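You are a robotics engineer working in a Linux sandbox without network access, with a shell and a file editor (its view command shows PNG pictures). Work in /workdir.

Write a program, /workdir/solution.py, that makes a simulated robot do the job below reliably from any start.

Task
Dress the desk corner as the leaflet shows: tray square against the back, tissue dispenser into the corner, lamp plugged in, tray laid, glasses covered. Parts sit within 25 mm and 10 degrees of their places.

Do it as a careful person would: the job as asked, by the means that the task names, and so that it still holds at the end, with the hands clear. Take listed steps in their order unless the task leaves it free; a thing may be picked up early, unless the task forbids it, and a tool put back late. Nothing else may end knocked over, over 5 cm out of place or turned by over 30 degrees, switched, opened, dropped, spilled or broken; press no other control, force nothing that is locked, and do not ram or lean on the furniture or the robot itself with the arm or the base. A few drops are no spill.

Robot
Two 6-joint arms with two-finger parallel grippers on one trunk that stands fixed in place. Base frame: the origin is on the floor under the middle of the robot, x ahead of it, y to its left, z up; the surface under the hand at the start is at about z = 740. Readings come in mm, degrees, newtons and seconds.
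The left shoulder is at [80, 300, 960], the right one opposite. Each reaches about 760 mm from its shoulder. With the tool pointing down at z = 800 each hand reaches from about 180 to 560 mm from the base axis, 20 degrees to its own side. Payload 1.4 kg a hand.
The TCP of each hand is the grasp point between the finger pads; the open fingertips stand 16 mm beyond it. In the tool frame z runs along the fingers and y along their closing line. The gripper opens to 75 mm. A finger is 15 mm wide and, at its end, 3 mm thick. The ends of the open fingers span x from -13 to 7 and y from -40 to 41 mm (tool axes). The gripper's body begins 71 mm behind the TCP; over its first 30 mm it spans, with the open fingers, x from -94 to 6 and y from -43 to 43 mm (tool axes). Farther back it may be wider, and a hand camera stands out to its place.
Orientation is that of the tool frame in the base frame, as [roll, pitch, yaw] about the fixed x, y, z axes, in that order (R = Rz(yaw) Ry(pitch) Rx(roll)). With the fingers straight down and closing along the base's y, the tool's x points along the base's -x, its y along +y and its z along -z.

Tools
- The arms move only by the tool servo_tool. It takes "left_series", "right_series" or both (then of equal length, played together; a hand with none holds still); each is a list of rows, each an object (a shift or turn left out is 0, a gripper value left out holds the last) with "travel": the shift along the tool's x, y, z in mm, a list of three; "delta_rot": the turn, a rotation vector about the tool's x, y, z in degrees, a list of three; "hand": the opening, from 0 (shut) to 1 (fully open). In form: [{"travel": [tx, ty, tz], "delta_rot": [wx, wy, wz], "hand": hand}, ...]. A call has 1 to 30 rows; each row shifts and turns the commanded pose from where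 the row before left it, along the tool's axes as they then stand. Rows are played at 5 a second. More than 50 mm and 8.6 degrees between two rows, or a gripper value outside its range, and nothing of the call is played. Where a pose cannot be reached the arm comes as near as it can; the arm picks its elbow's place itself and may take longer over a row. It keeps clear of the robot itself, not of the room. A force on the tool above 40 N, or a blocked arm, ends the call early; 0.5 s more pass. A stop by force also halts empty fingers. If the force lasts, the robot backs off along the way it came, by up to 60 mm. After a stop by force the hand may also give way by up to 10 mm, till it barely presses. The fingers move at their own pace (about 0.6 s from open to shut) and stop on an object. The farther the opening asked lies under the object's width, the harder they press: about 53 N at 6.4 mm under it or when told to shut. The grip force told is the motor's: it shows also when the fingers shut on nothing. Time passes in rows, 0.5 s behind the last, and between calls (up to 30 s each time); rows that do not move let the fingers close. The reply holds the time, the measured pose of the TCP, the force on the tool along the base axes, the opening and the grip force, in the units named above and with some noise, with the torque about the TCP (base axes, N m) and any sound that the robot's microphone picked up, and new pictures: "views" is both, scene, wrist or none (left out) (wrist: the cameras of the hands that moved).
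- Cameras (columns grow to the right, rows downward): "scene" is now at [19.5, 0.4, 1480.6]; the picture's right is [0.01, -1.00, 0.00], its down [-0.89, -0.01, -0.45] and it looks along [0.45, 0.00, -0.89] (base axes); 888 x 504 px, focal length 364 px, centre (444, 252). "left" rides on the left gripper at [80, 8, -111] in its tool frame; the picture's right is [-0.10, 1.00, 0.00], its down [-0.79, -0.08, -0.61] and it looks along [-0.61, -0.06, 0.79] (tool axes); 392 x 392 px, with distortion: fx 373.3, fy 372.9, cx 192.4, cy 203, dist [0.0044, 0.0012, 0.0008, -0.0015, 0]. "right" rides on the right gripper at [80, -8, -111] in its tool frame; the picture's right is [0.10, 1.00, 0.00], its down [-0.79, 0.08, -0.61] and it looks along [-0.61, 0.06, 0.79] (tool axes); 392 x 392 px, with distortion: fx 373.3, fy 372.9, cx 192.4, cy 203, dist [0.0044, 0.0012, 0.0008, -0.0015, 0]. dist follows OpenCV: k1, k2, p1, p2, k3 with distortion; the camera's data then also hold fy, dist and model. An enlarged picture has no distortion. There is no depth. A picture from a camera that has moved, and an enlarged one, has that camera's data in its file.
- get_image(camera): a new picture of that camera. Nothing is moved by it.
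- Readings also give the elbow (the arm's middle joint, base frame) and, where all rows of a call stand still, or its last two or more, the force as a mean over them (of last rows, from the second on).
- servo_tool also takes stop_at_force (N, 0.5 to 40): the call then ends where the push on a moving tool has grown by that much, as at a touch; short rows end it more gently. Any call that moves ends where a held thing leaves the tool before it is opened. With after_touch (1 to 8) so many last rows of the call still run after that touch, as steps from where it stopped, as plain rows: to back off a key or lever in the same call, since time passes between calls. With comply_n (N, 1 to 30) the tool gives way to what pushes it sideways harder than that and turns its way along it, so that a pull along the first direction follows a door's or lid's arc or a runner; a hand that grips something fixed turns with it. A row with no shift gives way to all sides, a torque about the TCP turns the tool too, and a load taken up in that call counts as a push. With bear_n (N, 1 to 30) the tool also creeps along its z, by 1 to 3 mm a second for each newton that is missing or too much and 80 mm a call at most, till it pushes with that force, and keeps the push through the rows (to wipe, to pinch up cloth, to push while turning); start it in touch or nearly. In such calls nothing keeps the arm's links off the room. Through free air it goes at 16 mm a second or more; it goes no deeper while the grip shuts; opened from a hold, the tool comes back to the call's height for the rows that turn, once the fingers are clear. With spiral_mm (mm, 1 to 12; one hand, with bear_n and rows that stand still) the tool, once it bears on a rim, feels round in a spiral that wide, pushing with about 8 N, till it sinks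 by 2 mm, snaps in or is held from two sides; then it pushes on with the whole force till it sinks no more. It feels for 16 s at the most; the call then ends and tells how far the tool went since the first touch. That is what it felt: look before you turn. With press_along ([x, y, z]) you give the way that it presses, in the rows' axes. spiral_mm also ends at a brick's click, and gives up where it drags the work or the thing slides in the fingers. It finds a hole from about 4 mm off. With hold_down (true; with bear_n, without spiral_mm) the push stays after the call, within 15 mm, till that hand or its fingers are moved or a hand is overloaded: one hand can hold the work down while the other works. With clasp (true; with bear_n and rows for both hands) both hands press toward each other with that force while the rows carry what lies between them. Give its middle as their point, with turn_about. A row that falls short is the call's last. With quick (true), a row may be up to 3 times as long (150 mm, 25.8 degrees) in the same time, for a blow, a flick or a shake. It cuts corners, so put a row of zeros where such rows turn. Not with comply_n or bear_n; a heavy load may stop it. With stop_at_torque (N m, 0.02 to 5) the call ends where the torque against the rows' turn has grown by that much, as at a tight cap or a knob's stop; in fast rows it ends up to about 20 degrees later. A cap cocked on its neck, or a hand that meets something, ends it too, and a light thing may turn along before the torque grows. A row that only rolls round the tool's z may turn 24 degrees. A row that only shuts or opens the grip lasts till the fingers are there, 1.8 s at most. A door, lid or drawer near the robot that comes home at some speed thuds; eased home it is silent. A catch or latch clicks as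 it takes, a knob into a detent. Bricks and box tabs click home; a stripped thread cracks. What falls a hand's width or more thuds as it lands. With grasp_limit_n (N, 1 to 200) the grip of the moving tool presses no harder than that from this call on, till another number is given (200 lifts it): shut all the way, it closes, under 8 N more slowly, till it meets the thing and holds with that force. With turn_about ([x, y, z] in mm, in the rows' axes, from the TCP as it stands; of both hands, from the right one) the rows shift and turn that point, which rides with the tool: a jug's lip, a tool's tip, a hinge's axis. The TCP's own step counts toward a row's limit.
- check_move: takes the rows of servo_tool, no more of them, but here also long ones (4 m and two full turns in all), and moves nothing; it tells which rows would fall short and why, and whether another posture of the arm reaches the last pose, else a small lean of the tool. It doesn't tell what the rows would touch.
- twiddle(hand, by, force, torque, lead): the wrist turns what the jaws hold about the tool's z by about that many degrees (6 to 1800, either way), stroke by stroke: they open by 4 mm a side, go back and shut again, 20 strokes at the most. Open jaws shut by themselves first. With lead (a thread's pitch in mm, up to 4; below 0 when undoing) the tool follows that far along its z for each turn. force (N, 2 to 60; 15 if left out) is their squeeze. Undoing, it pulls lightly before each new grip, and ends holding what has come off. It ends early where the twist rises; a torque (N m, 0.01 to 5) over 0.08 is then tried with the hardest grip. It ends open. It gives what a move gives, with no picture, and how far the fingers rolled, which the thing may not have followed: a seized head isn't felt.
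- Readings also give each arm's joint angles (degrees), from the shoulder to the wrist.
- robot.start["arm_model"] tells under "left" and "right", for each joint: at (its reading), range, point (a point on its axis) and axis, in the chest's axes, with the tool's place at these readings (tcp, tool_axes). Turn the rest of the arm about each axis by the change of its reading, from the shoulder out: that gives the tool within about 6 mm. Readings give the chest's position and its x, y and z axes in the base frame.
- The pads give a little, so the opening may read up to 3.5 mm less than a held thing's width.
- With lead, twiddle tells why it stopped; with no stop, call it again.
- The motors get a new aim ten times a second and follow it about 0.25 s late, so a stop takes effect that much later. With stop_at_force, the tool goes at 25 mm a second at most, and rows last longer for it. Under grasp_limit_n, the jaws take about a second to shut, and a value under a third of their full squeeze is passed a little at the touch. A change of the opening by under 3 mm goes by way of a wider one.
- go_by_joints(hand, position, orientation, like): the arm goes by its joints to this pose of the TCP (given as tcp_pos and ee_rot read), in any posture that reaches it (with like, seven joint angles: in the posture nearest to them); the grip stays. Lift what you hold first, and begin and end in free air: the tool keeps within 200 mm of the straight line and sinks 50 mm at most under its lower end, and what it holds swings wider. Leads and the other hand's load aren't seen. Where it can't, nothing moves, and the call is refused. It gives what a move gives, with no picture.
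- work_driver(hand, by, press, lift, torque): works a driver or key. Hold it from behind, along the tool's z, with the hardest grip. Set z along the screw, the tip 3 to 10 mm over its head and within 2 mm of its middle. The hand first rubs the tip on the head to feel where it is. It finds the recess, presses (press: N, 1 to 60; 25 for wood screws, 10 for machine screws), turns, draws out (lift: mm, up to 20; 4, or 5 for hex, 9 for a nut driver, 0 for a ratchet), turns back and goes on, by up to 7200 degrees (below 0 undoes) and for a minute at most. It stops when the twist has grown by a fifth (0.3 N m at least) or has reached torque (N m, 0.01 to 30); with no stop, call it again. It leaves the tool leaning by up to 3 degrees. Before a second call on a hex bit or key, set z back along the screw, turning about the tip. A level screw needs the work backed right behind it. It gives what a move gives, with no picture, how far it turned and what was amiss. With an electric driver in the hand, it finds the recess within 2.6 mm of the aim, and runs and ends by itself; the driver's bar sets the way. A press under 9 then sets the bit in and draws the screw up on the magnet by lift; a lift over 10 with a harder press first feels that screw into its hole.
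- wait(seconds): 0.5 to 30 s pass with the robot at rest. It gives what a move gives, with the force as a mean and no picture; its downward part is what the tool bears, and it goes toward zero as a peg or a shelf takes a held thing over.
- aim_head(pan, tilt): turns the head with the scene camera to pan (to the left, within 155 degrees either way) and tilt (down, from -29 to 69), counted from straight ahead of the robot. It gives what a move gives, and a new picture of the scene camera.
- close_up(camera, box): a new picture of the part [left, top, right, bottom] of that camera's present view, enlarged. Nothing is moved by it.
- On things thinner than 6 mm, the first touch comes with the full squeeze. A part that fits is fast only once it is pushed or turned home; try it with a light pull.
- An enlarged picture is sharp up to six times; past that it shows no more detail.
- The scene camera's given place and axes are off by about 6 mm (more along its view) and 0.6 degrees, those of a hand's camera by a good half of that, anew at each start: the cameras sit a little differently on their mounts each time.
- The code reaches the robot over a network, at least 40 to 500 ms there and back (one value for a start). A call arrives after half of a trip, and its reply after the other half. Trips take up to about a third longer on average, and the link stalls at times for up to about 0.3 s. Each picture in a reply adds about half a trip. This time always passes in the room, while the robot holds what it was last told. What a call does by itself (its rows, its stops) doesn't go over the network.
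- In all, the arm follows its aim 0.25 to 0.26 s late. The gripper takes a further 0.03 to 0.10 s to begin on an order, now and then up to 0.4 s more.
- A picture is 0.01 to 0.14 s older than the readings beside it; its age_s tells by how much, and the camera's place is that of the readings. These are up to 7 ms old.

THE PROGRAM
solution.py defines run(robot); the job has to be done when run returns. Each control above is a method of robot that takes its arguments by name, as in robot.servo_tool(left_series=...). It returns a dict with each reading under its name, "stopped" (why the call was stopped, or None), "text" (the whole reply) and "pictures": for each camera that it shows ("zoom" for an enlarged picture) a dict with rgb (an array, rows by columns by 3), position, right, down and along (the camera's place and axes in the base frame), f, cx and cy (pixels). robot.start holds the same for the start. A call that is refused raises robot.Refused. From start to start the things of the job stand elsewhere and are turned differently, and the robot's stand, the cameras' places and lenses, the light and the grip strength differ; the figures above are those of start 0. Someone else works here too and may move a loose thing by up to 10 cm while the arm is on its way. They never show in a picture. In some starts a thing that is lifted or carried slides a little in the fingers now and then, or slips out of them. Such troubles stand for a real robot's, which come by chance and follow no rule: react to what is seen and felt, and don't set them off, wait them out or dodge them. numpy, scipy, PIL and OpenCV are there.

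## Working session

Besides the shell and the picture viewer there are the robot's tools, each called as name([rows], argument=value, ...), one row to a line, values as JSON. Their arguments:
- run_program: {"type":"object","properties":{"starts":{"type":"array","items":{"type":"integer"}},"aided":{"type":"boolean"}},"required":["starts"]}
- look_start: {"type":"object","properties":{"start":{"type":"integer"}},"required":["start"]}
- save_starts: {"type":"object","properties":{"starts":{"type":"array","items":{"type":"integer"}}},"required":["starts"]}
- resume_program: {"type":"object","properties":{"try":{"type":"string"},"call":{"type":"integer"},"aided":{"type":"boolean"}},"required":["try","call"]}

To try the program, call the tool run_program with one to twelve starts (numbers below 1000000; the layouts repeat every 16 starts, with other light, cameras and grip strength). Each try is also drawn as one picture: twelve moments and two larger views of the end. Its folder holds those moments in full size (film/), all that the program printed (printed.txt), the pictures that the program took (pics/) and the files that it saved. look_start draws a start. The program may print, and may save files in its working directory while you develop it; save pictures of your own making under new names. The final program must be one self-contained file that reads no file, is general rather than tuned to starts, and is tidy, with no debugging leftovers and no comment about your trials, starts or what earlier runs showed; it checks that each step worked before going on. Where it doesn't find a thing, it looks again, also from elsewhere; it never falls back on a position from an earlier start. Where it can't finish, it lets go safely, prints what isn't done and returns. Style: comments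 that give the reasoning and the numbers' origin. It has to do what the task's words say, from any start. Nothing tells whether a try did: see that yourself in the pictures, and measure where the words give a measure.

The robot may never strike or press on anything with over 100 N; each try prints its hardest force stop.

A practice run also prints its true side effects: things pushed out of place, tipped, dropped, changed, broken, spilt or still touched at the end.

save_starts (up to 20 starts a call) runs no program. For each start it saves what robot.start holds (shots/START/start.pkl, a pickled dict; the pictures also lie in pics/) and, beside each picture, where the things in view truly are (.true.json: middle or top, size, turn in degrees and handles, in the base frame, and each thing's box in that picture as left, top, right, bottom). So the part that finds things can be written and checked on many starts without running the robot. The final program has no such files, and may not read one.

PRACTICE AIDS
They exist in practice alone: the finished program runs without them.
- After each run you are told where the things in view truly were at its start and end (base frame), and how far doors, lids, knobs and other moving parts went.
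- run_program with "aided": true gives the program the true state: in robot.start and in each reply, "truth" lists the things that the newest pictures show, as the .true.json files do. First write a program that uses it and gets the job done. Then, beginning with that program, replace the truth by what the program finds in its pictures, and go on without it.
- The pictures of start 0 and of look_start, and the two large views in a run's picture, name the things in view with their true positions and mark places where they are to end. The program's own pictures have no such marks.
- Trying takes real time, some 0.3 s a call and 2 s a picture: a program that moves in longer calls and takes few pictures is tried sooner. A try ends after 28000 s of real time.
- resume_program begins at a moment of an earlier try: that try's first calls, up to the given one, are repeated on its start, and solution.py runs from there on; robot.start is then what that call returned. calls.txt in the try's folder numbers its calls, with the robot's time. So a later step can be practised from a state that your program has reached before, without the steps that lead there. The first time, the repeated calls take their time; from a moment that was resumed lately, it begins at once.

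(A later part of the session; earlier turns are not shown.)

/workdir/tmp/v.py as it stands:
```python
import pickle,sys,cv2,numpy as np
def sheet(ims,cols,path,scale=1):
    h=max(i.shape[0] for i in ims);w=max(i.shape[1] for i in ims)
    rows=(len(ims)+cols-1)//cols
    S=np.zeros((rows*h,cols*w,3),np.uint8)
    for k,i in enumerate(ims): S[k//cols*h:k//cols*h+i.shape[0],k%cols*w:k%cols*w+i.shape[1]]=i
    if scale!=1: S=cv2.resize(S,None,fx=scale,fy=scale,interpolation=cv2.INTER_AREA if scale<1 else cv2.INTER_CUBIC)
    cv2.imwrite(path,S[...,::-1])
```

```bash
cd /workdir; cat src/h_task.py tmp/dev.py tmp/build.py tmp/ed.py
```

```text
# ---------------------------------------------------------------------------
# The job
# ---------------------------------------------------------------------------
class Step:
    """A place on the leaflet, in the corner's frame, and the things that can fill it."""

    def __init__(self, name, things, corner, x, y, z, on=None):
        self.name, self.things, self.home, self.on = name, things, corner.T @ shift(x, y, z), on
        self.tries = 0
        for thing in things:
            thing.homes.append(self.home)

    def goal(self):
        under = self.on and self.on.filled_by(1)
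        return shift(*(under.T - self.on.home)[:2, 3]) @ self.home if under else self.home

    def filled_by(self, share):
        """The thing that sits here within this share of the task's 25 mm and 10 degrees."""
        for thing in self.things:
            if thing.T is not None:
                off = inv(self.goal()) @ thing.T
                turned = abs(wrap(yaw_of(off), thing.period)) if thing.period else 0
                if norm(off[:3, 3]) < share * thing.allowance and max(turned, tilt_of(off)) < share * 10 * DEG:
                    return thing
        return None

    def done(self):
        """Well inside the limits is wanted, but after three tries inside them will do."""
        return self.filled_by(0.5 if self.tries < 3 else 0.85) is not None


class Job:
    def __init__(self, robot):
        self.robot, self.desk = robot, Desk(robot)
        self.arms, self.steps = [Arm(robot, side) for side in SIDES], []

    def list_steps(self):
        """The leaflet's steps in its order; the places were measured on its plan of the desk."""
        desk, corner, floor = self.desk, self.desk.corner, Tray.FLOOR
        sides = (("left", 105), ("right", -105))
        glasses = [Step(f"the {side} tumbler", desk.tumblers, corner, -180, y, floor) for side, y in sides]
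        self.steps = [Step("the tray", [desk.tray], corner, -133.5, 0, 0),
                      Step("the tissue dispenser", [desk.dispenser], corner, -114, 336, 0),
                      Step("the lamp", [desk.lamp], corner, -22, 0, 52),
                      *[Step(f"the {side} bottle", desk.bottles, corner, -64, y, floor) for side, y in sides],
                      Step("the remote", [desk.remote], corner, -149, 0, floor), *glasses,
                      *[Step(f"the {side} cover", desk.covers, corner, -180, y, floor + Cover.SEAT, glass)
                        for (side, y), glass in zip(sides, glasses)]]

    # -- getting about ------------------------------------------------------
    def go(self, arm, T):
        self.park(*[other for other in self.arms if other is not arm])
        arm.follow([plan_route(arm, T, self.desk.solids(arm.held))], STEADY if arm.held else BRISK)

    def park(self, *arms):
        for arm in arms:
            if np.abs(arm.q - arm.parked).max() > 5 * DEG:
                goal = tool_at(arm.side, arm.parked) @ arm.error(arm.parked)
                arm.follow([plan_route(arm, goal, self.desk.solids(arm.held))], BRISK)
                arm.reset_aim(arm.parked)

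    def look(self, arm, wanted=None):
        """Glance with the hand camera; the wanted thing has to be about where it is expected."""
        view, sightings = self.desk.glance(arm)
        if wanted and not (wanted in sightings and sightings[wanted].stays):
            raise Trouble(f"the {wanted.name} is not where it was")
        return view

    def vantages(self, arm):
        """Poses high over the desk, from which the hand camera looks down ahead."""
        inward = -SIDES[arm.side]
        poses = from_polar(arm.side, grid(np.arange(-60, 61, 20) * DEG * inward, (250, 330, 410), (940, 1000),
                                          np.array([-50, 0, 50]) * DEG, np.array([-15, 0, 15]) * DEG, [0]))
        q, slack = arm.postures(poses)
        return poses[(slack > 4 * DEG) & (arm.clearance(q, OPEN, self.desk.solids()) > 30)]

    def shown_from(self, arm, poses, points):
        """For each pose, which points the hand camera would show between and above the fingers."""
        shown, hulls = [], self.desk.hulls()
        for camera in poses @ arm.mount:
            right, down, ahead = apply(inv(camera), points).T
            seen = (np.abs(right) < 0.42 * ahead) & (down > -0.45 * ahead) & (down < 0.02 * ahead)
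            for hull in hulls:
                seen[seen] = ~hull.hides(camera[:3, 3], points[seen], -3)
            shown.append(seen)
        return np.array(shown)

    def get_bearings(self, arm):
        """Learn the arm's errors from three far-apart views of what the scene camera has found."""
        poses = self.vantages(arm)
        marks = np.vstack([apply(thing.T, thing.skin[::3]) for thing in self.desk.known(self.desk.leaflet)])
        merit, q = np.sqrt(self.shown_from(arm, poses, marks).sum(1)), arm.postures(poses)[0]
        for _ in range(3):
            k = merit.argmax()
            self.go(arm, poses[k])
            self.desk.seek_missing(self.look(arm), 3)
            merit *= np.minimum(norm(q - q[k]) / (70 * DEG), 1)

    def hunt(self, things):
        """Look for lost things with the hand cameras, first where the scene camera can't see."""
        desk = self.desk
        places = desk.places(25, 20) + 15 * UP
        hidden = np.any([hull.hides(desk.scene_pose[:3, 3], places) for hull in desk.hulls()], 0)
        worth = np.where(hidden, 1.0, 0.1)
        options = [(arm, poses) for arm in self.arms for poses in [self.vantages(arm)]]
        shown = np.vstack([self.shown_from(arm, poses, places) for arm, poses in options])
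        options = [(arm, T) for arm, poses in options for T in poses]
        for _ in range(14):
            if any(thing.T is not None for thing in things):
                return
            k = (shown @ worth).argmax()
            arm, T = options[k]
            self.go(arm, T)
            desk.seek_missing(self.look(arm), 3)
            worth[shown[k]] *= 0.2
        raise Trouble(f"the {things[0].name} can't be found")

    # -- taking and leaving -------------------------------------------------
    def take(self, arm, thing, grasp, turned=0.0):
        in_thing = turn(2, turned) @ grasp.T
        arm.grip(grasp.opening)
        T = thing.T @ in_thing
        self.go(arm, plan_approach(arm, T, apply(T, PINCH), self.desk.solids(thing)))
        self.look(arm, thing)
        # A second look from close by, with the fingers not yet round it.
        T = thing.T @ in_thing
        arm.reach(between(arm.T, T, 3)[1])
        self.look(arm, thing)
        T = thing.T @ in_thing
        arm.reach(T, 8)
        arm.settle(T)
        miss = twist_of(inv(arm.T) @ T)
        if norm(miss[:3]) > 5:
            raise Trouble(f"the fingers met something on the way to the {thing.name}")
        arm.grip(0 if grasp.opening > grasp.size else OPEN, thing.squeeze)
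        print("DEV took", thing.name, arm.width, miss[:3])
        if not -6 < arm.width - grasp.size < 4:
            raise Trouble(f"the {thing.name} was not caught")
        # The pads centre it and square it; what is left of the miss lies in their plane.
        thing.T = thing.T @ turn(2, turned)
        arm.held, arm.grasp, arm.hold = thing, grasp, twist(miss * (1, 0, 1, 0, 1, 0)) @ inv(grasp.T)

    def leave(self, arm):
        thing, grasp = arm.held, arm.grasp
        arm.held = None
        arm.grip(grasp.opening)
        T = arm.T
        arm.reach(plan_approach(arm, T, apply(T, PINCH), self.desk.solids(thing)), 10)
        thing.doubt = 3
        self.look(arm)

    def carry_to(self, arm, place, pace=GENTLE):
        """Move the load straight to this pose."""
        arm.reach(place @ inv(arm.hold), pace)

    def set_down(self, arm, place):
        thing = arm.held
        self.go(arm, shift(0, 0, LIFT) @ place @ inv(arm.hold))
        self.look(arm)
        self.carry_to(arm, shift(0, 0, 7) @ place)
        arm.settle(shift(0, 0, 7) @ place @ inv(arm.hold))
        self.carry_to(arm, shift(0, 0, -1.5) @ place, 3)
        print("DEV put", thing.name, twist_of(inv(place) @ thing.T) * (1, 1, 1, 57, 57, 57))

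    def stand(self, arm, height):
        """Let go of the load, which stands level at this height."""
        thing = arm.held
        thing.T = standing(*thing.T[:2, 3], height, yaw_of(thing.T))
        self.leave(arm)

    def transfer(self, move, step=None):
        arm, thing, desk = move.arm, move.thing, self.desk
        print("DEV move", arm.side, thing.name, round(move.cost, 1), move.place[:3, 3], move.final, thing.grasps.index(move.grasp))
        self.take(arm, thing, move.grasp, move.take_turn)
        arm.reach(shift(0, 0, LIFT) @ arm.T, 8)
        self.look(arm)
        if move.final and thing is desk.lamp:
            return self.plug_in(arm, step.goal())
        if move.final and step.on:
            return self.cover(arm, move.place, step)
        if move.final and thing is desk.dispenser:
            # It comes down clear of both boards and is then slid against them.
            into_corner = desk.corner.T[:3, :3] @ (1, 1, 0)
            self.set_down(arm, shift(*-14 * into_corner) @ move.place)
            self.carry_to(arm, shift(*1 * into_corner) @ move.place, 3)
        else:
            self.set_down(arm, move.place)
        self.stand(arm, move.place[2, 3])

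    def plug_in(self, arm, home):
        ahead = home[:3, 0]
        self.go(arm, shift(*-75 * ahead) @ home @ inv(arm.hold))
        self.look(arm)
        before = shift(*-24 * ahead) @ home
        self.carry_to(arm, shift(*-40 * ahead) @ home, 8)
        self.look(arm)
        self.carry_to(arm, before)
        arm.settle(before @ inv(arm.hold), 0.5)
        self.look(arm)
        print("DEV lamp", twist_of(inv(home) @ arm.held.T) * (1, 1, 1, 57, 57, 57))
        arm.send(np.array([arm.aim] * 3), bear_n=22, spiral_mm=4, press_along=(arm.T[:3, :3].T @ ahead).tolist())
        arm.aim = arm.reading
        print("DEV lamp", twist_of(inv(home) @ arm.held.T) * (1, 1, 1, 57, 57, 57))
        self.look(arm)
        print("DEV lamp", twist_of(inv(home) @ arm.held.T) * (1, 1, 1, 57, 57, 57))
        arm.held.T = home
        self.leave(arm)

    def cover(self, arm, place, step):
        def over(height):
            return shift(*(step.goal() - place)[:3, 3] + height * UP) @ place

        self.go(arm, over(50) @ inv(arm.hold))
        self.look(arm)
        self.carry_to(arm, over(22))
        arm.settle(over(22) @ inv(arm.hold), 0.5)
        self.look(arm)
        arm.settle(over(20) @ inv(arm.hold), 0.5)
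        self.carry_to(arm, over(-1), 3)
        print("DEV cover", twist_of(inv(over(0)) @ arm.held.T) * (1, 1, 1, 57, 57, 57))
        self.look(arm)
        self.stand(arm, place[2, 3])

    def boxes_in(self, solids, thing):
        """Whether these solids would touch the thing, or leave no good grasp of it."""
        gap = gaps(solids, apply(thing.T[None], thing.skin), 0)[0]
        if not 10 < gap < FAR:
            return gap < FAR
        now, then = [min(grasp_costs(arm, thing, thing.grasps, thing.T[None], self.desk.solids(thing) + more)[0].min()
                         for arm in self.arms) for more in ([], solids)]
        return then > now + 4

    def move_aside(self, thing, keep_out=()):
        wanted = [solid for step in self.steps[1:] if thing not in step.things
                  for solid in step.things[0].solids_at(step.home)]
        move = plan_move(self.desk, self.arms, thing, [], [*keep_out, *wanted])
        if move is None:
            raise Trouble(f"the {thing.name} is in the way and can't be moved")
        self.transfer(move)

    def slide_tray(self):
        desk, tray = self.desk, self.desk.tray
        way, blockers = plan_slide(desk)
        if blockers:
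            return self.move_aside(blockers[0], [Tray.bulk.at(T) for T in way])
        options = []
        for arm in self.arms:
            costs = grasp_costs(arm, tray, tray.grasps, way, desk.solids(tray))[0]
            for grasp, cost in zip(tray.grasps, costs.T):
                count = np.r_[cost, np.inf].argmax()  # how far along the way this grasp can follow
                if count > 3:
                    from_front = apply(inv(desk.corner.T) @ way[-1] @ grasp.T, PINCH)[0] < -240
                    merit = count + (4 + 2 * from_front) * (count == len(way)) - cost[0] - cost[:count].mean()
                    options.append((merit, arm, grasp, count))
        if not options:
            raise Trouble("no rim of the tray can be reached")
        _, arm, grasp, count = max(options, key=lambda option: option[0])
        print("DEV slide", arm.side, count, tray.grasps.index(grasp), grasp.T[:3, 3])
        self.take(arm, tray, grasp)
        moved = np.cumsum(np.r_[0, norm(np.diff(apply(way, tray.skin), axis=0)).max(1)])[:count]
        for leg in np.unique(moved // 70):  # after each 70 mm, see how it has slewed in the grip
            q = arm.postures(way[:count][moved // 70 == leg] @ inv(arm.hold), 2)[0]
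            arm.follow([np.vstack([arm.q, q])], 8)
            self.look(arm)
            print("DEV tray", twist_of(inv(way[:count][moved // 70 == leg][-1]) @ tray.T) * (1, 1, 1, 57, 57, 57))
        if count == len(way):
            self.carry_to(arm, shift(*3 * desk.corner.T[:3, 0]) @ way[-1])
        self.stand(arm, DESK_Z)

    # -- the whole ------------------------------------------------------------
    def work_on(self, step):
        desk = self.desk
        placed = [other.filled_by(0.85) for other in self.steps if other is not step]
        things = [thing for thing in step.things if thing not in placed]
        if all(thing.T is None for thing in things):
            self.hunt(things)
        if things[0] is desk.tray:
            return self.slide_tray()
        goal = step.goal()
        for other in desk.known(desk.corner, desk.leaflet, desk.tray, *placed):
            if other not in things and self.boxes_in(things[0].solids_at(goal), other):
                return self.move_aside(other)
        goals = [goal, goal @ turn(2, math.pi)] if things[0].period == math.pi else [goal]
        moves = [plan_move(desk, self.arms, thing, goals) for thing in things if thing.T is not None]
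        move = min(filter(None, moves), key=lambda move: move.cost, default=None)
        if move is None:
            raise Trouble(f"no way was found to bring {step.name}")
        self.transfer(move, step)

    def recover(self):
        for arm in self.arms:
            if np.abs(arm.q - arm.parked).max() > 5 * DEG:
                arm.held = None
                arm.grip(OPEN)
                arm.reach(plan_approach(arm, arm.T, apply(arm.T, PINCH), self.desk.solids()), 10)

    def prepare(self):
        for arm in self.arms:  # the hands start over the desk, where nothing is known yet
            if arm.T[2, 3] < 1010:
                arm.reach(shift(0, 0, 1020 - arm.T[2, 3]) @ arm.T)
            arm.reset_aim(arm.parked)
            arm.calibrate_mount()
        self.robot.aim_head(pan=0, tilt=60)
        self.desk.survey()
        self.list_steps()
        for arm in self.arms:
            self.get_bearings(arm)

    def work(self):
        while True:
            try:
                self.park(*self.arms)
                self.desk.survey()
                step = next((step for step in self.steps if not step.done() and step.tries < 4), None)
                if step is None:
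                    return
                step.tries += 1
                self.work_on(step)
            except Trouble as trouble:
                print(trouble)
                self.recover()


def run(robot):
    job = Job(robot)
    job.prepare()
    job.work()
    print("Not done:", [step.name for step in job.steps if not step.done()])
# ---- dev harness
import pickle as _pk, time as _tm, os as _os, traceback as _tb
np.set_printoptions(linewidth=200,suppress=True,precision=1)
_NAMES={'tray':'guest tray','tissue dispenser':'tissue dispenser','bottle':'mini water bottle','lamp':'plug-in lamp','cover':'glass cover','remote':'television handset','tumbler':'small tumbler'}
_S={'n':0,'truth':[], 'calls':0}
_LOG=open('dev.txt','w')
def dlog(*a): print(*a,file=_LOG,flush=True)
_print=print
def print(*a,**k):
    if 'file' in k: return _print(*a,**k)
    dlog('#%d'%_S['calls'],*a)
    if not str(a[0]).startswith('DEV'): _print(*a,**k)
class _Spy:
    def __init__(s,r): s._r=r; s.start=r.start; s.Refused=r.Refused
    def __getattr__(s,name):
        f=getattr(s._r,name)
        def g(**k):
            _S['calls']+=1
            r=f(**k)
            if r.get('truth'): _S['truth']=r['truth']
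            _S['reply']=r
            if r.get('stopped') or 'bear_n' in k or 'sound' in r.get('text','').lower() or 'out of reach' in r.get('text',''):
                dlog('#%d'%_S['calls'],'REPLY',name,r.get('stopped'),'|'.join(l for l in r['text'].splitlines() if not l.startswith(('left_','right_','chest','head','time')))[:600])
            return r
        return g
def _terr(t):
    tr=[x for x in _S['truth'] if x['name']==_NAMES.get(t.name)]
    if not tr or t.T is None: return ''
    mid=apply(t.T,(1.6 if t.name=='lamp' else 0,0,(t.skin[:,2].max())/2))
    x=min(tr,key=lambda x:norm(np.array(x['centre'])-mid))
    s='(%.0f,%.0f,%.0f'%tuple(mid-x['centre'])
    if t.period: s+=',%.0fd'%(wrap(yaw_of(t.T)-(x['yaw']+(0 if t.name.startswith('tis') else 90))*DEG,t.period)/DEG)
    return s+(' tilt%d'%x['tilt'] if x.get('tilt') else '')+')'
def _draw(v,desk,things,k=1):
    im=cv2.resize(v.rgb,None,fx=k,fy=k,interpolation=cv2.INTER_CUBIC)
    for t in things:
        if t.T is None: continue
        for u in (v.project(t.guess(t.T,1,desk.hulls(t)).edges_in(v)[:,:3])+.5)*k-.5: cv2.circle(im,(int(u[0]*16),int(u[1]*16)),16,(255,0,0),-1,cv2.LINE_AA,4)
    return im
def _state(desk): return [(t.name,None if t.T is None else t.T.copy(),t.doubt) for t in [desk.corner,desk.leaflet]+desk.loose]
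def _armstate(arm,desk): return dict({k:getattr(arm,k) for k in('side','errors','covariance','hold','q','mount','given_mount','reading','width','aim')},held=desk.loose.index(arm.held) if arm.held else None,grasp=arm.held.grasps.index(arm.grasp) if arm.held else None)
_g=Desk.glance
def _glance(self,arm,*a,**k):
    n=_S['n']=_S['n']+1; before=_state(self); ab=_armstate(arm,self); T0=arm.T; self.last_hand=None
    view,S=_g(self,arm,*a,**k); h=self.last_hand; d=twist_of(inv(T0)@arm.T)
    _pk.dump(dict(pic=_S['reply'].get('pictures',{}).get(arm.side),state=before,after=_state(self),arm=ab,truth=_S['truth'],wood=dict(self.wood)),open('g%03d.pkl'%n,'wb'))
    cv2.imwrite('g%03d.jpg'%n,_draw(view,self,self.known(),1.5)[...,::-1])
    dlog('#%d'%_S['calls'],'g%03d'%n,arm.side[0],arm.T[:3,3].round(),'d',d[:3],d[3:]/DEG,'n%d sh%.2f u%.1f'%(h.seen,h.share,norm(h.u)) if h else '',*['%s%s:%.1f/%.1f/%.1f%s'%('*' if t is arm.held else '',t.name[:3],s.colour,s.guess.share,s.visible,_terr(t) if s.stays else 'X'+_terr(t)) for t,s in S.items() if s.visible>.3 or s.guess.seen>12 or t is arm.held])
    return view,S
Desk.glance=_glance
_snd=Arm.send
_MOV=[]
def _send(self,poses,*a,**k):
    q0,c0=self.q,joints_for(self.side,self.aim)[0]
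    try: return _snd(self,poses,*a,**k)
    finally: _MOV.append(dict(n=_S['calls'],side=self.side,q0=q0,c0=c0,c=joints_for(self.side,poses)[0],q=self.q,held=self.held and self.held.name,k=k))
Arm.send=_send
_s=Desk.survey
def _survey(self,*a,**k):
    n=_S['n']=_S['n']+1; before=_state(self); tr=[]; oc=self.robot.close_up
    def cu(**k):
        r=oc(**k); tr.extend(r.get('truth') or []); return r
    self.robot.__dict__['close_up']=cu
    try: view=_s(self,*a,**k)
    finally: del self.robot.__dict__['close_up']
    _S['truth']=tr
    _pk.dump(dict(rgb=view.rgb,f=view.f,centre=view.centre,T=view.T,state=before,after=_state(self),truth=tr,wood=dict(self.wood)),open('s%03d.pkl'%n,'wb'))
    cv2.imwrite('s%03d.jpg'%n,_draw(view,self,self.known())[100:850,100:1676,::-1])
    dlog('#%d'%_S['calls'],'s%03d'%n,*['%s%s'%(t.name[:3],'MISSING' if t.T is None else _terr(t) or '-') for t in self.loose])
    return view
Desk.survey=_survey
if 'run' in globals():
    _run=run
    def run(robot):
        t=_tm.process_time()
        try: _run(_Spy(robot))
        except Exception: print(_tb.format_exc()[-1500:])
        _pk.dump(_MOV,open('mov.pkl','wb')); print('calls',_S['calls'],'cpu %.0f'%(_tm.process_time()-t))
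import sys,glob
src=''.join(open(f).read() for f in sorted(glob.glob('/workdir/src/[a-z]_*.py')))
for extra in sys.argv[1:]: src+='\n'+open(extra).read()
open('/workdir/solution.py','w').write(src)
compile(src,'solution.py','exec')
def sub(path,*pairs):
    s=open(path).read()
    for a,b in zip(pairs[::2],pairs[1::2]):
        assert s.count(a)==1,(path,s.count(a),a[:70]); s=s.replace(a,b)
    open(path,'w').write(s)
def cut(path,start,end,new):
    s=open(path).read(); assert s.count(start)==1,(path,s.count(start),start); i=s.index(start); j=s.index(end,i+len(start)) if end else len(s)
    open(path,'w').write(s[:i]+new+s[j:])
```

```bash
cd /workdir; ls; ls runs; ls runs/016_start3 | head -30; ls tmp | head -100; cat runs/016_start3/dev.txt | cut -c1-220 | sed -n 1,90p
```

```text
data
pics
runs
shots
solution.py
src
start0
tmp
002_start1
003_start1
004_start1
005_start4
006_start0
006_start6
007_start1
007_start10
007_start11
007_start13
007_start14
007_start2
007_start3
007_start4
007_start5
007_start7
007_start8
007_start9
008_start0
009_start3
010_start3
010_start7
011_start3
012_start4
013_start9
014_start9
015_start3
016_start3
calls.txt
dev.txt
film
film.png
g002.jpg
g002.pkl
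g003.jpg
g003.pkl
g004.jpg
g004.pkl
g005.jpg
g005.pkl
g006.jpg
g006.pkl
g007.jpg
g007.pkl
g009.jpg
g009.pkl
g010.jpg
g010.pkl
g011.jpg
g011.pkl
g012.jpg
g012.pkl
g014.jpg
g014.pkl
g015.jpg
g015.pkl
g016.jpg
g016.pkl
a.png
b.png
base0.py
build.py
cams.pkl
chk.py
col.py
dev.py
dev.txt
dims.pkl
e1.py
e2.py
e3.py
e4.py
ed.py
fing.pkl
fing.py
fing2.py
geo.py
hp.pkl
hp.py
kin0.py
km.py
km2.py
lag.py
lampfit.py
lay.py
leaf.py
m0.png
m1.png
m2.png
m3.png
mont.py
off.py
old_a.py
old_b.py
p1.txt
p2.txt
plan.py
q.py
sh.py
t1.py
tplan.py
tsurvey.py
v.py
#4 DEV mount left [-1.9  0.1 -2.2] 1.0
#6 DEV mount left [-2.   0.1 -2.2] 1.0
#8 DEV mount left [-2.   0.  -2.1] 1.0
#13 DEV mount right [-2.   0.8  2.5] 1.0
#15 DEV mount right [-2.   0.9  2.5] 1.0
#17 DEV mount right [-2.   0.8  2.6] 1.0
#24 s001 tra(0,-2,-0,-0d) tis(-0,-2,0,0d) bot(-0,-3,1) bot(-0,-2,0) lam(-1,-2,-0,-0d tilt90) cov(-1,-2,1) cov(-1,-2,1) rem(0,-2,0,-0d) tum(-0,-2,-0) tum(-0,-2,-0)
#27 g002 l [ 367.  192. 1010.] d [  4.9  -1.  -11.8] [-1.2  0.8  0.7] n358 sh0.92 u1.9 des:0.6/1.0/0.4 tra:1.0/0.8/0.8(-0,-4,-0,0d) bot:0.5/1.0/1.0(-2,-2,0) bot:0.6/1.0/1.0(-1,-2,1) tum:0.8/0.8/0.6(-1,-3,0)
#29 g003 l [253. 138. 996.] d [-0.1 -1.6  3. ] [0.6 0.7 0.5] n130 sh0.95 u4.2 des:1.0/0.8/0.1 tra:1.0/1.0/0.3(-0,-6,-0,0d) tis:0.7/1.0/0.5(-1,0,0,0d)
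#31 g004 l [267. -58. 997.] d [-3.  -0.9  3.7] [-0.1  0.4 -0.3] n343 sh0.91 u3.5 tra:1.0/0.9/0.4(-0,-3,-0,-0d) bot:0.7/1.0/1.0(-1,-3,1) bot:0.8/1.0/0.8(-1,-2,1) cov:1.0/1.0/0.3(-1,-2,1) cov:1.0/1.0/1.0(-2,-1,1) tum:0.7/0
#36 g005 r [ 255. -136. 1008.] d [-2.8  2.1 -5.8] [-0.3 -2.4  2.7] n201 sh0.96 u1.8 des:1.0/0.9/0.4 tra:1.0/1.0/0.4(-0,-2,-0,-0d) bot:0.7/1.0/0.6(-1,-3,1) bot:0.6/1.0/0.1(-1,-3,1)
#38 g006 r [ 371. -187.  997.] d [ 1.4 -0.7  1.6] [ 0.2  0.3 -0.2] n209 sh0.95 u1.1 des:1.0/0.9/0.2 tra:1.0/1.0/0.6(-0,-2,-0,-0d) tis:0.8/1.0/0.5(0,-1,-0,0d) rem:-0.1/0.9/0.6(-0,-2,1,-0d)
#40 g007 r [371. -37. 999.] d [ 0.7  1.3 -0.4] [ 0.1 -0.2 -0.1] n183 sh1.00 u0.9 des:1.0/1.0/0.8 tra:1.0/1.0/0.4(-0,-2,-0,-0d) tis:0.6/1.0/0.2(-0,-1,-0,0d)
#47 s008 tra(0,-2,-0,-0d) tis(-0,-2,-0,0d) bot(-0,-3,1) bot(-1,-2,1) lam(-1,-2,-0,-0d tilt90) cov(-1,-2,1) cov(-1,-2,1) rem(0,-2,1,-0d) tum(-0,-2,-0) tum(0,-2,0)
#47 DEV slide right 31 2 [127.  -1.  20.]
#51 g009 r [262. -36. 853.] d [ 1.5 -1.1  1.1] [0.1 0.2 0. ] n23 sh1.00 u1.3 tra:1.0/1.0/0.2(0,-2,-0,-0d)
#53 g010 r [263. -19. 806.] d [-0.1 -0.4 -0.2] [ 0.1 -0.  -0. ] n20 sh0.95 u0.2 tra:0.9/0.9/0.2(0,-2,-0,-0d)
#58 DEV took tray 12.8 [ 0.6 -0.   0.2]
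#60 g011 r [299. -15. 764.] d [ 0.2 -0.7  0.1] [ 0.1 -0.1  0. ]  *tra:0.7/0.3/0.0X(2,-2,6,1d tilt1)
#60 DEV tray [-0.2  6.   7.8  1.6  1.6 -0.3]
#64 g012 r [302. -47. 854.] d [-0.2 -0.4  0.1] [ 0.  -0.1 -0.1] n22 sh1.00 u0.3 tra:1.0/1.0/0.2(1,-2,-0,0d)
#71 s013 tra(3,-2,-0,0d) tis(-0,-2,-0,0d) bot(-0,-3,1) bot(-0,-2,1) lam(-1,-2,-0,-0d tilt90) cov(-1,-2,1) cov(-1,-2,1) rem(0,-2,1,-0d) tum(-0,-2,-0) tum(-0,-2,-0)
#71 DEV move left tissue dispenser 3.6 [446.2 324.  740. ] True 8
#75 g014 l [335. 308. 897.] d [-4.6 -0.4  2.9] [ 0.3 -0.   0.1] n78 sh0.79 u4.0 tis:0.9/1.0/0.5(-2,-1,0,0d)
#77 g015 l [346. 303. 852.] d [0.7 1.1 0.5] [-0.1 -0.   0. ] n58 sh0.87 u1.1 tis:0.9/1.0/0.4(-2,-0,0,0d)
#81 DEV took tissue dispenser 28.8 [-0.4  0.5  0.6]
#83 g016 l [358. 293. 838.] d [ 0.9  1.2 -0.1] [-0.1  0.1 -0.1]  *tis:0.6/1.0/0.3(-2,1,1,-0d tilt1)
#85 g017 l [431. 312. 835.] d [-0.3  1.4 -0.1] [-0.  -0.2 -0.1]  *tis:0.3/1.0/0.3(-3,2,2,-0d tilt1)
#90 DEV put tissue dispenser [-1.3  1.   1.2  0.   0.2 -0.2]
#94 g018 l [428. 325. 905.] d [-0.2  1.   0.4] [-0.  -0.2 -0.1] n65 sh0.89 u1.1 tis:0.7/1.0/0.4(-3,3,0,-0d)
#101 s019 tra(3,-2,-0,0d) tis(-0,-2,0,-0d) bot(-0,-3,1) bot(-0,-2,1) lam(-1,-2,-0,-0d tilt90) cov(-1,-2,1) cov(-1,-2,1) rem(0,-2,1,-0d) tum(-0,-2,-0) tum(0,-2,-0)
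#101 DEV move left lamp 8.0 [538.1 -12.1 792. ] True 13
#105 g020 l [265. 449. 820.] d [ 0.5 -2.6  3.7] [ 0.5  0.1 -0.2] n203 sh0.92 u2.6 tis:0.7/0.9/0.5(1,-1,0,-0d) lam:-0.0/1.0/1.0(-2,-1,-0,-0d tilt90) rem:0.6/0.9/0.8(0,-2,1,-1d)
#107 g021 l [267. 451. 798.] d [1.  0.7 0.2] [0.2 0.1 0.1] n197 sh0.70 u1.1 tis:0.2/0.8/0.3(2,-1,0,-0d) lam:-0.2/0.7/1.0X(-2,-1,-0,-0d tilt90) rem:0.3/0.8/0.6(0,-1,1,-1d)
#107 the lamp is not where it was
#116 s022 tra(3,-2,-0,0d) tis(-1,-2,0,-0d) bot(-0,-3,1) bot(-1,-2,1) lam(-0,-1,-0,-0d tilt90) cov(-1,-2,1) cov(-1,-2,1) rem(0,-2,1,-0d) tum(-0,-2,-0) tum(-0,-2,-0)
#116 DEV move left lamp 8.1 [538.1 -12.1 792. ] True 13
#120 g023 l [257. 456. 820.] d [0.3 0.1 0.6] [ 0.2 -0.   0.2] n209 sh0.94 u1.5 tis:0.6/1.0/0.5(1,-2,0,-0d) lam:0.3/1.0/1.0(-2,-1,-0,-0d tilt90) rem:0.5/0.9/0.8(0,-1,1,-0d)
#122 g024 l [262. 456. 797.] d [ 1.5  1.1 -0.4] [0.1 0.  0. ] n194 sh0.71 u1.3 tis:0.1/0.7/0.2(2,-2,0,-0d) lam:-0.3/0.7/1.0(-2,-2,-0,-1d tilt90) rem:0.2/0.7/0.8(0,-1,1,-1d)
#126 DEV took lamp 41.0 [ 0.2 -0.6  0.1]
#128 g025 l [271. 455. 812.] d [ 0.9  1.6 -0.2] [-0.  -0.  -0.1] n128 sh0.93 u0.8 *lam:-0.4/0.7/1.0(0,-1,-1,0d tilt90) tis:0.7/1.0/0.4(2,-2,0,-0d) rem:0.5/0.9/0.8(-0,-2,1,-1d)
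#131 g026 l [453. -10. 828.] d [0.3 0.9 0. ] [-0. -0.  0.] n31 sh0.44 u1.9 *lam:-0.4/1.0/1.0(0,1,3,1d tilt93) tra:1.0/0.6/0.1X(3,-2,-0,0d)
#133 g027 l [491. -12. 823.] d [ 0.9 -1.7  3.1] [0.  0.1 0.3] n35 sh0.91 u3.7 *lam:-0.2/1.0/1.0(2,-2,0,0d tilt89) des:1.0/0.8/0.2 tra:0.1/1.0/0.1(3,-2,-0,0d)
#138 g028 l [506.  -9. 828.] d [0.4 0.8 0.6] [ 0. -0.  0.] n37 sh0.82 u0.6 *lam:-0.2/0.9/1.0(1,-1,-0,-0d tilt91) des:1.0/0.7/0.2X tra:0.0/1.0/0.1(2,-2,-0,0d)
#138 DEV lamp [-25.8   2.9  -2.2   0.4   1.8  -0.2]
#139 REPLY servo_tool None left joints allow a turn about the tool's z of: [140.0, -90.0]|the left tool went since the first touch: [0.1, -1.0, -5.3]
#139 DEV lamp [-23.1   6.8 -16.1   5.7  16.5  -6. ]
#140 g029 l [519.  -8. 814.] d [0.3 1.1 0.1] [-0.1 -0.1 -0. ] n33 sh0.31 u3.2 *lam:0.1/0.8/0.8(7,3,1,3d tilt76) des:0.3/0.2/0.3X
#140 DEV lamp [-22.2   7.9 -17.2   5.9  17.4  -6. ]
#141 REPLY servo_tool stopped in row 1 (left hand): the force on the tool passed its limit at 40 N (the readings are from after the stop); the commanded pose is now the measured one left joints allow a turn about the too
#141 the left arm stopped: stopped in row 1 (left hand): the force on the tool passed its limit at 40 N (the readings are from after the stop); the commanded pose is now the measured one
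#150 s030 tra(3,-2,-0,0d) tis(-1,-2,0,-0d) bot(-0,-3,1) bot(-0,-2,1) lamMISSING cov(-1,-2,1) cov(-1,-2,1) rem(0,-2,1,-0d) tum(-0,-2,-0) tum(-0,-2,-0)
#153 g031 l [ 373.  566. 1000.] d [-0.3  2.  -0.2] [-0.2 -0.2 -0.1] n69 sh1.00 u1.4 rem:1.0/1.0/0.7(-0,-3,1,-1d)
#159 g032 r [ 253. -461. 1001.] d [-0.3 -1.8  1.1] [-0.1  0.2  0.3] n323 sh0.96 u1.4 bot:1.0/0.9/1.0(-0,-2,1) bot:0.9/0.9/0.6(-0,-2,1) cov:1.0/1.0/0.6(-1,-2,1) cov:1.0/1.0/0.4(-1,-3,1) tum:0.9/1.0/1.0(-1,-2,-0) tum:1.0/1
#165 g033 l [225.  15. 997.] d [0.8 0.1 1.9] [ 0.1  0.3 -0. ] n269 sh0.91 u2.5 des:0.6/1.0/1.0 tra:1.0/0.7/0.7(1,-1,-0,0d) bot:0.3/1.0/0.3(-0,-3,1)
#171 g034 r [ 470. -300. 1000.] d [ 0.3 -1.7  0.8] [ 0.2 -0.1  0.2] n93 sh0.84 u1.1 des:0.0/0.7/0.0 tra:1.0/0.9/0.2(1,-1,-0,0d) bot:1.0/0.8/0.7(-0,-3,1)
#177 g035 l [ 447.  440. 1001.] d [ 0.3  1.4 -0.3] [-0.2 -0.2 -0.2] n70 sh0.89 u1.1 des:0.0/0.9/0.0 tra:1.0/0.7/0.1(1,-1,-0,0d) tis:1.0/1.0/0.3(-1,-1,0,-0d)
#179 g036 l [ 185.  518. 1001.] d [ 0.   0.8 -0.4] [ 0.  -0.2  0. ] n133 sh1.00 u0.9 tis:0.9/1.0/0.2(-1,-2,0,-0d) rem:1.0/1.0/1.0(-0,-2,1,-0d)
#181 g037 l [262. -54. 999.] d [-0.  -0.1  0.2] [ 0.   0.2 -0.1] n349 sh0.92 u1.3 tra:1.0/1.0/0.3(2,-2,-0,1d) bot:0.7/1.0/1.0(-0,-3,1) bot:0.8/1.0/0.7(-0,-2,1) cov:1.0/0.9/0.4(-1,-1,1) cov:1.0/1.0/1.0(-1,-1,1) tum:0.7/0.
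#187 g038 r [ 373. -565. 1000.] d [-0.7 -0.8  0.3] [-0.  -0.1  0.1] n120 sh0.98 u0.6 bot:0.9/1.0/0.9(-0,-2,1) tum:1.0/1.0/0.4(-1,-2,-0) tum:1.0/0.9/0.3(-0,-2,0)
#189 g039 r [374. -37. 999.] d [ 0.9 -1.2  0.2] [ 0.1  0.1 -0.2] n138 sh0.97 u1.1 tra:1.0/1.0/0.4(1,-1,-0,1d) tis:0.8/1.0/0.6(-0,-1,0,-0d) rem:0.1/0.9/0.3(-0,-2,1,-0d)
#189 DEV move right lamp 7.3 [538.1 -12.1 792. ] True 13
#192 g040 r [396. -47. 830.] d [ 0.4 -0.3  1.4] [-0.3  0.2  0.3] n216 sh0.55 u1.8 des:0.8/0.8/0.7 tra:0.6/0.5/0.2X(1,-1,-0,1d) tis:0.1/0.8/0.2(-0,-1,0,-0d) lam:-0.5/0.2/1.0X(-4,-47,6,118d tilt160)
#192 the lamp is not where it was
#201 s041 tra(0,-2,-0,0d) tis(-1,-2,0,-0d) bot(-0,-3,1) bot(-1,-2,1) lamMISSING cov(-1,-2,1) cov(-1,-2,1) rem(0,-2,1,-0d) tum(-0,-2,-0) tum(0,-2,-0)
#204 g042 l [ 374.  564. 1000.] d [-0.3  2.3  0.3] [-0.1 -0.1 -0. ] n69 sh1.00 u0.7 rem:1.0/1.0/0.7(0,-2,1,-0d)
#210 g043 r [ 252. -460. 1001.] d [-0.3 -0.5  0.1] [-0.1  0.1  0.2] n315 sh0.97 u0.7 bot:1.0/1.0/0.3(-0,-2,1) bot:0.9/0.9/1.0(-1,-2,1) cov:1.0/1.0/0.6(-1,-2,1) cov:1.0/1.0/0.4(-1,-3,1) tum:0.9/1.0/1.0(-1,-2,-0) tum:1.0/1
#216 g044 l [226.  14. 999.] d [-1.6  0.9  1.2] [0.1 0.6 0.1] n267 sh0.98 u3.2 des:0.6/1.0/1.0 tra:1.0/1.0/0.7(-3,-2,-0,0d) bot:0.4/1.0/0.3(-0,-2,1)
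#218 g045 l [265. -53. 999.] d [ 0.1 -0.  -0.2] [ 0.2 -0.   0.1] n347 sh0.91 u1.8 tra:1.0/0.9/0.3(-2,-2,-0,1d) bot:0.7/1.0/1.0(-0,-2,1) bot:0.6/1.0/0.7(-0,-2,1) cov:1.0/0.9/0.3(-1,-2,1) cov:1.0/1.0/1.0(-1,-1,1) tum:0.7/0
#220 g046 l [ 445.  442. 1000.] d [-0.1  0.4 -0.9] [-0.1 -0.1  0.2] n71 sh0.88 u1.4 des:1.0/0.8/0.1 tra:1.0/0.7/0.1(-1,-2,-0,0d) tis:1.0/1.0/0.3(-1,-1,0,-1d)
#222 g047 l [ 184.  518. 1002.] d [ 0.5  1.2 -0.2] [ 0.  -0.2 -0. ] n130 sh0.99 u0.7 tis:0.9/1.0/0.2(-1,-2,0,-0d) rem:1.0/1.0/1.0(-0,-2,1,-0d)
#227 g048 r [ 471. -298. 1001.] d [-0.3 -0.9  0.6] [0.1 0.2 0.2] n172 sh0.91 u1.4 des:0.4/0.9/0.6 tra:1.0/1.0/0.2(-0,-2,-0,0d) bot:1.0/0.8/0.7(-1,-3,1)
#229 g049 r [ 374. -564. 1002.] d [-0.3  0.3  0.1] [-0.2 -0.1 -0.1] n117 sh0.97 u1.1 bot:0.9/1.0/0.8(-0,-3,1) tum:1.0/1.0/0.4(-0,-2,-0) tum:1.0/0.9/0.3(-1,-2,0)
#231 g050 r [ 185. -519.  940.] d [-0.5  0.6  0.2] [-0.  0.  0.] n140 sh0.99 u0.9 cov:1.0/1.0/0.9(-1,-2,1) tum:1.0/1.0/0.4(-0,-2,-0) tum:1.0/1.0/1.0(-0,-2,0)
#233 g051 r [375. -36. 999.] d [ 0.2 -0.3 -0.4] [ 0.2  0.  -0. ] n155 sh0.96 u0.8 tra:1.0/1.0/0.4(-0,-1,-0,0d) tis:0.8/1.0/0.6(-1,-1,0,-1d) rem:0.0/0.9/0.3(-0,-2,1,-0d)
#233 DEV move right lamp 7.3 [538.1 -12.1 792. ] True 13
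#236 g052 r [397. -49. 832.] d [-0.3 -0.7  0.6] [-0.2  0.1  0.1] n218 sh0.55 u1.3 des:0.8/0.8/0.7 tra:0.6/0.6/0.2X(-0,-1,-0,0d) tis:0.0/0.8/0.2(-0,-2,0,-1d) lam:-0.5/0.2/1.0X(-4,-47,6,119d tilt160)
#236 the lamp is not where it was
#245 s053 tra(0,-2,-0,0d) tis(-1,-2,0,-0d) bot(-0,-3,1) bot(-1,-2,1) lamMISSING cov(-1,-2,1) cov(-1,-2,1) rem(0,-2,1,-0d) tum(-0,-2,-0) tum(-0,-2,-0)
#245 DEV move right bottle 0.7 [496.2  93.  744. ] True 5
#249 g054 r [ 424. -343.  895.] d [-1.  -0.3 -0.7] [ 0.  -0.3  0. ] n86 sh0.82 u1.5 bot:0.5/0.8/1.0(-1,-2,1)
#251 g055 r [ 460. -347.  860.] d [ 0.3 -0.3  0.3] [ 0.1 -0.1 -0.1] n75 sh0.76 u0.6 bot:-0.4/0.8/1.0(-1,-2,1)
#256 DEV took bottle 47.9 [-0.5 -0.3 -0.1]
#258 g056 r [ 490. -351.  853.] d [-0.3 -0.2 -0. ] [-0.  0.  0.]  *bot:-0.3/0.8/0.9(-3,-2,4 tilt2)
#261 g057 r [493.  84. 869.] d [-0.7 -0.9 -0.8] [ 0.1 -0.1  0.1] n53 sh0.91 u1.1 *bot:-0.3/0.8/0.9(-3,-3,2 tilt5) des:1.0/0.9/0.3 tis:0.8/1.0/0.1(-1,-1,0,-0d)
#266 DEV put bottle [17.6 -4.6 28.7 -0.5 -4.  -0.5]
#269 g058 r [443.  59. 913.] d [ 0.   0.4 -0.3] [-0.2 -0.1 -0.1] n183 sh0.59 u1.2 des:1.0/1.0/0.4 tra:0.4/0.6/0.1X(1,-31,-0,-2d) tis:0.8/1.0/0.2(-1,-1,0,-0d) bot:-0.6/0.1/1.0X(14,21,1)
#276 s059 tra(-2,-2,0,-0d) tis(-1,-2,0,-0d) bot(-0,-3,1) bot(-0,-2,1) lamMISSING cov(-1,-2,1) cov(-1,-2,1) rem(0,-2,1,-0d) tum(-0,-2,-0) tum(0,-2,-0)
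#276 DEV slide left 31 128 [-127.   -1.   20.]
#280 g060 l [294.  43. 855.] d [ 1.2 -0.7 -0.4] [ 0.2 -0.   0. ] n23 sh0.96 u1.7 tra:1.0/1.0/0.2(-0,-2,0,-0d)
```

View /workdir/start0/pics/000_scene.png

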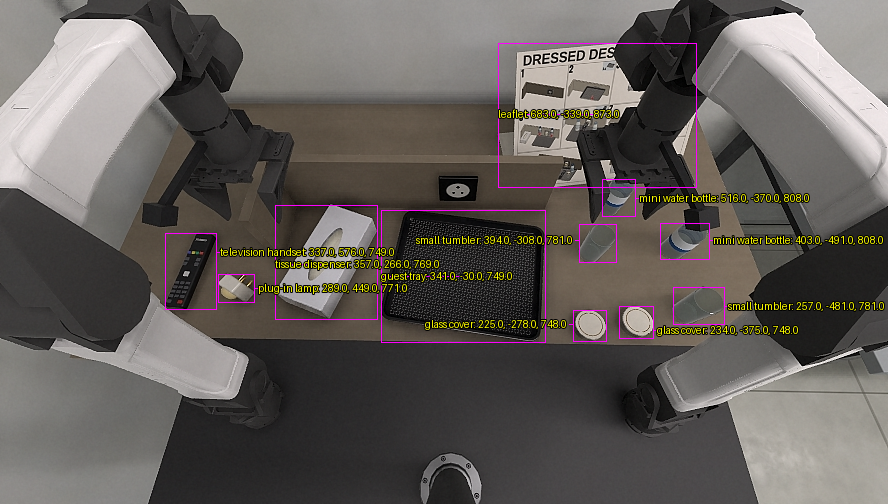

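```bash
cd /workdir; python3 tmp/sh.py 016_start3 24-29; cat tmp/sh.py tmp/off.py
```

```text
import sys,glob;sys.path.insert(0,'/workdir/tmp')
from v import *
d=glob.glob('/workdir/runs/%03d_*'%int(sys.argv[1]))[0] if sys.argv[1].isdigit() else '/workdir/runs/'+sys.argv[1]
ims=[]
for a in sys.argv[2:]:
    if a.startswith('x'): continue
    lo,_,hi=a.partition('-')
    for n in range(int(lo),int(hi or lo)+1):
        for f in glob.glob(d+'/[gs]%03d.jpg'%n):
            if hi and '/s' in f[-9:]: continue
            im=cv2.imread(f)[...,::-1].copy(); cv2.putText(im,str(n),(5,25),0,.9,(255,255,0),2); ims.append(im)
sc=[float(a[1:]) for a in sys.argv if a.startswith('x')]
big=ims[0].shape[1]>1000
sheet(ims,min(len(ims),1 if big else 4 if len(ims)>6 else 3),'/workdir/tmp/a.png',sc[0] if sc else 1 if big else .75)
import sys,pickle,time,glob;sys.path.insert(0,'/workdir/tmp')
from v import *
exec(''.join(open(f).read() for f in sorted(glob.glob('/workdir/src/[a-z]_*.py'))))
np.set_printoptions(linewidth=200,suppress=True,precision=1)
def rundir(r): return glob.glob('/workdir/runs/%03d_*'%r)[0] if isinstance(r,int) else '/workdir/runs/'+r
class FakeRobot:
    def __init__(s,pic=None): s.pic=pic
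    def get_image(s,camera): return {'pictures':{camera:s.pic}}
def mkdesk(state,wood={}):
    d=Desk(None)
    for t,(n,T,doubt) in zip([d.corner,d.leaflet]+d.loose,state): t.T,t.doubt=T,doubt
    d.wood=dict(wood); return d
def mkarm(side,robot=None):
    class R: start={side+'_tcp_pos':[300,300*SIDES[side],1030],side+'_ee_rot':[180,0,180],side+'_grip_width':75}
    a=Arm(R,side); a.robot=robot; return a
def load_g(r,n,key='state'):
    G=pickle.load(open(rundir(r)+'/g%03d.pkl'%n,'rb')); d=mkdesk(G[key],G['wood']); a=mkarm(G['arm']['side'],FakeRobot(G['pic']))
    a.__dict__.update(G['arm'])
    if a.held is not None: a.held=d.loose[a.held]; a.grasp=a.held.grasps[a.grasp] if a.grasp<len(a.held.grasps) else a.held.grasps[0]
    return d,a,G
def load_s(r,n,key='state'):
    G=pickle.load(open(rundir(r)+'/s%03d.pkl'%n,'rb')); d=mkdesk(G[key],G['wood']); T=G['T']
    v=View(dict(rgb=G['rgb'],f=G['f'],cx=G['centre'][0]+.5,cy=G['centre'][1]+.5,position=T[:3,3],right=T[:3,0],down=T[:3,1],along=T[:3,2])); v.wood=G['wood']['scene']; d.scene_pose=T
    return d,v,G
def draw(v,desk,things,k=1,samples=False):
    im=cv2.resize(v.rgb,None,fx=k,fy=k,interpolation=cv2.INTER_CUBIC)
    for t in things:
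        if t.T is None: continue
        for u in (v.project(t.guess(t.T,1,desk.hulls(t)).edges_in(v)[:,:3])+.5)*k-.5: cv2.circle(im,(int(u[0]*16),int(u[1]*16)),16,(255,0,0),-1,cv2.LINE_AA,4)
        if samples:
            for u,s in zip((v.project(apply(facing(v,t,t.T[None])[0],t.samples[:,:3]))+.5)*k-.5,t.samples): cv2.circle(im,(int(u[0]*16),int(u[1]*16)),24,(0,255,0) if s[4]>0 else (0,0,255),-1,cv2.LINE_AA,4)
    return im
```

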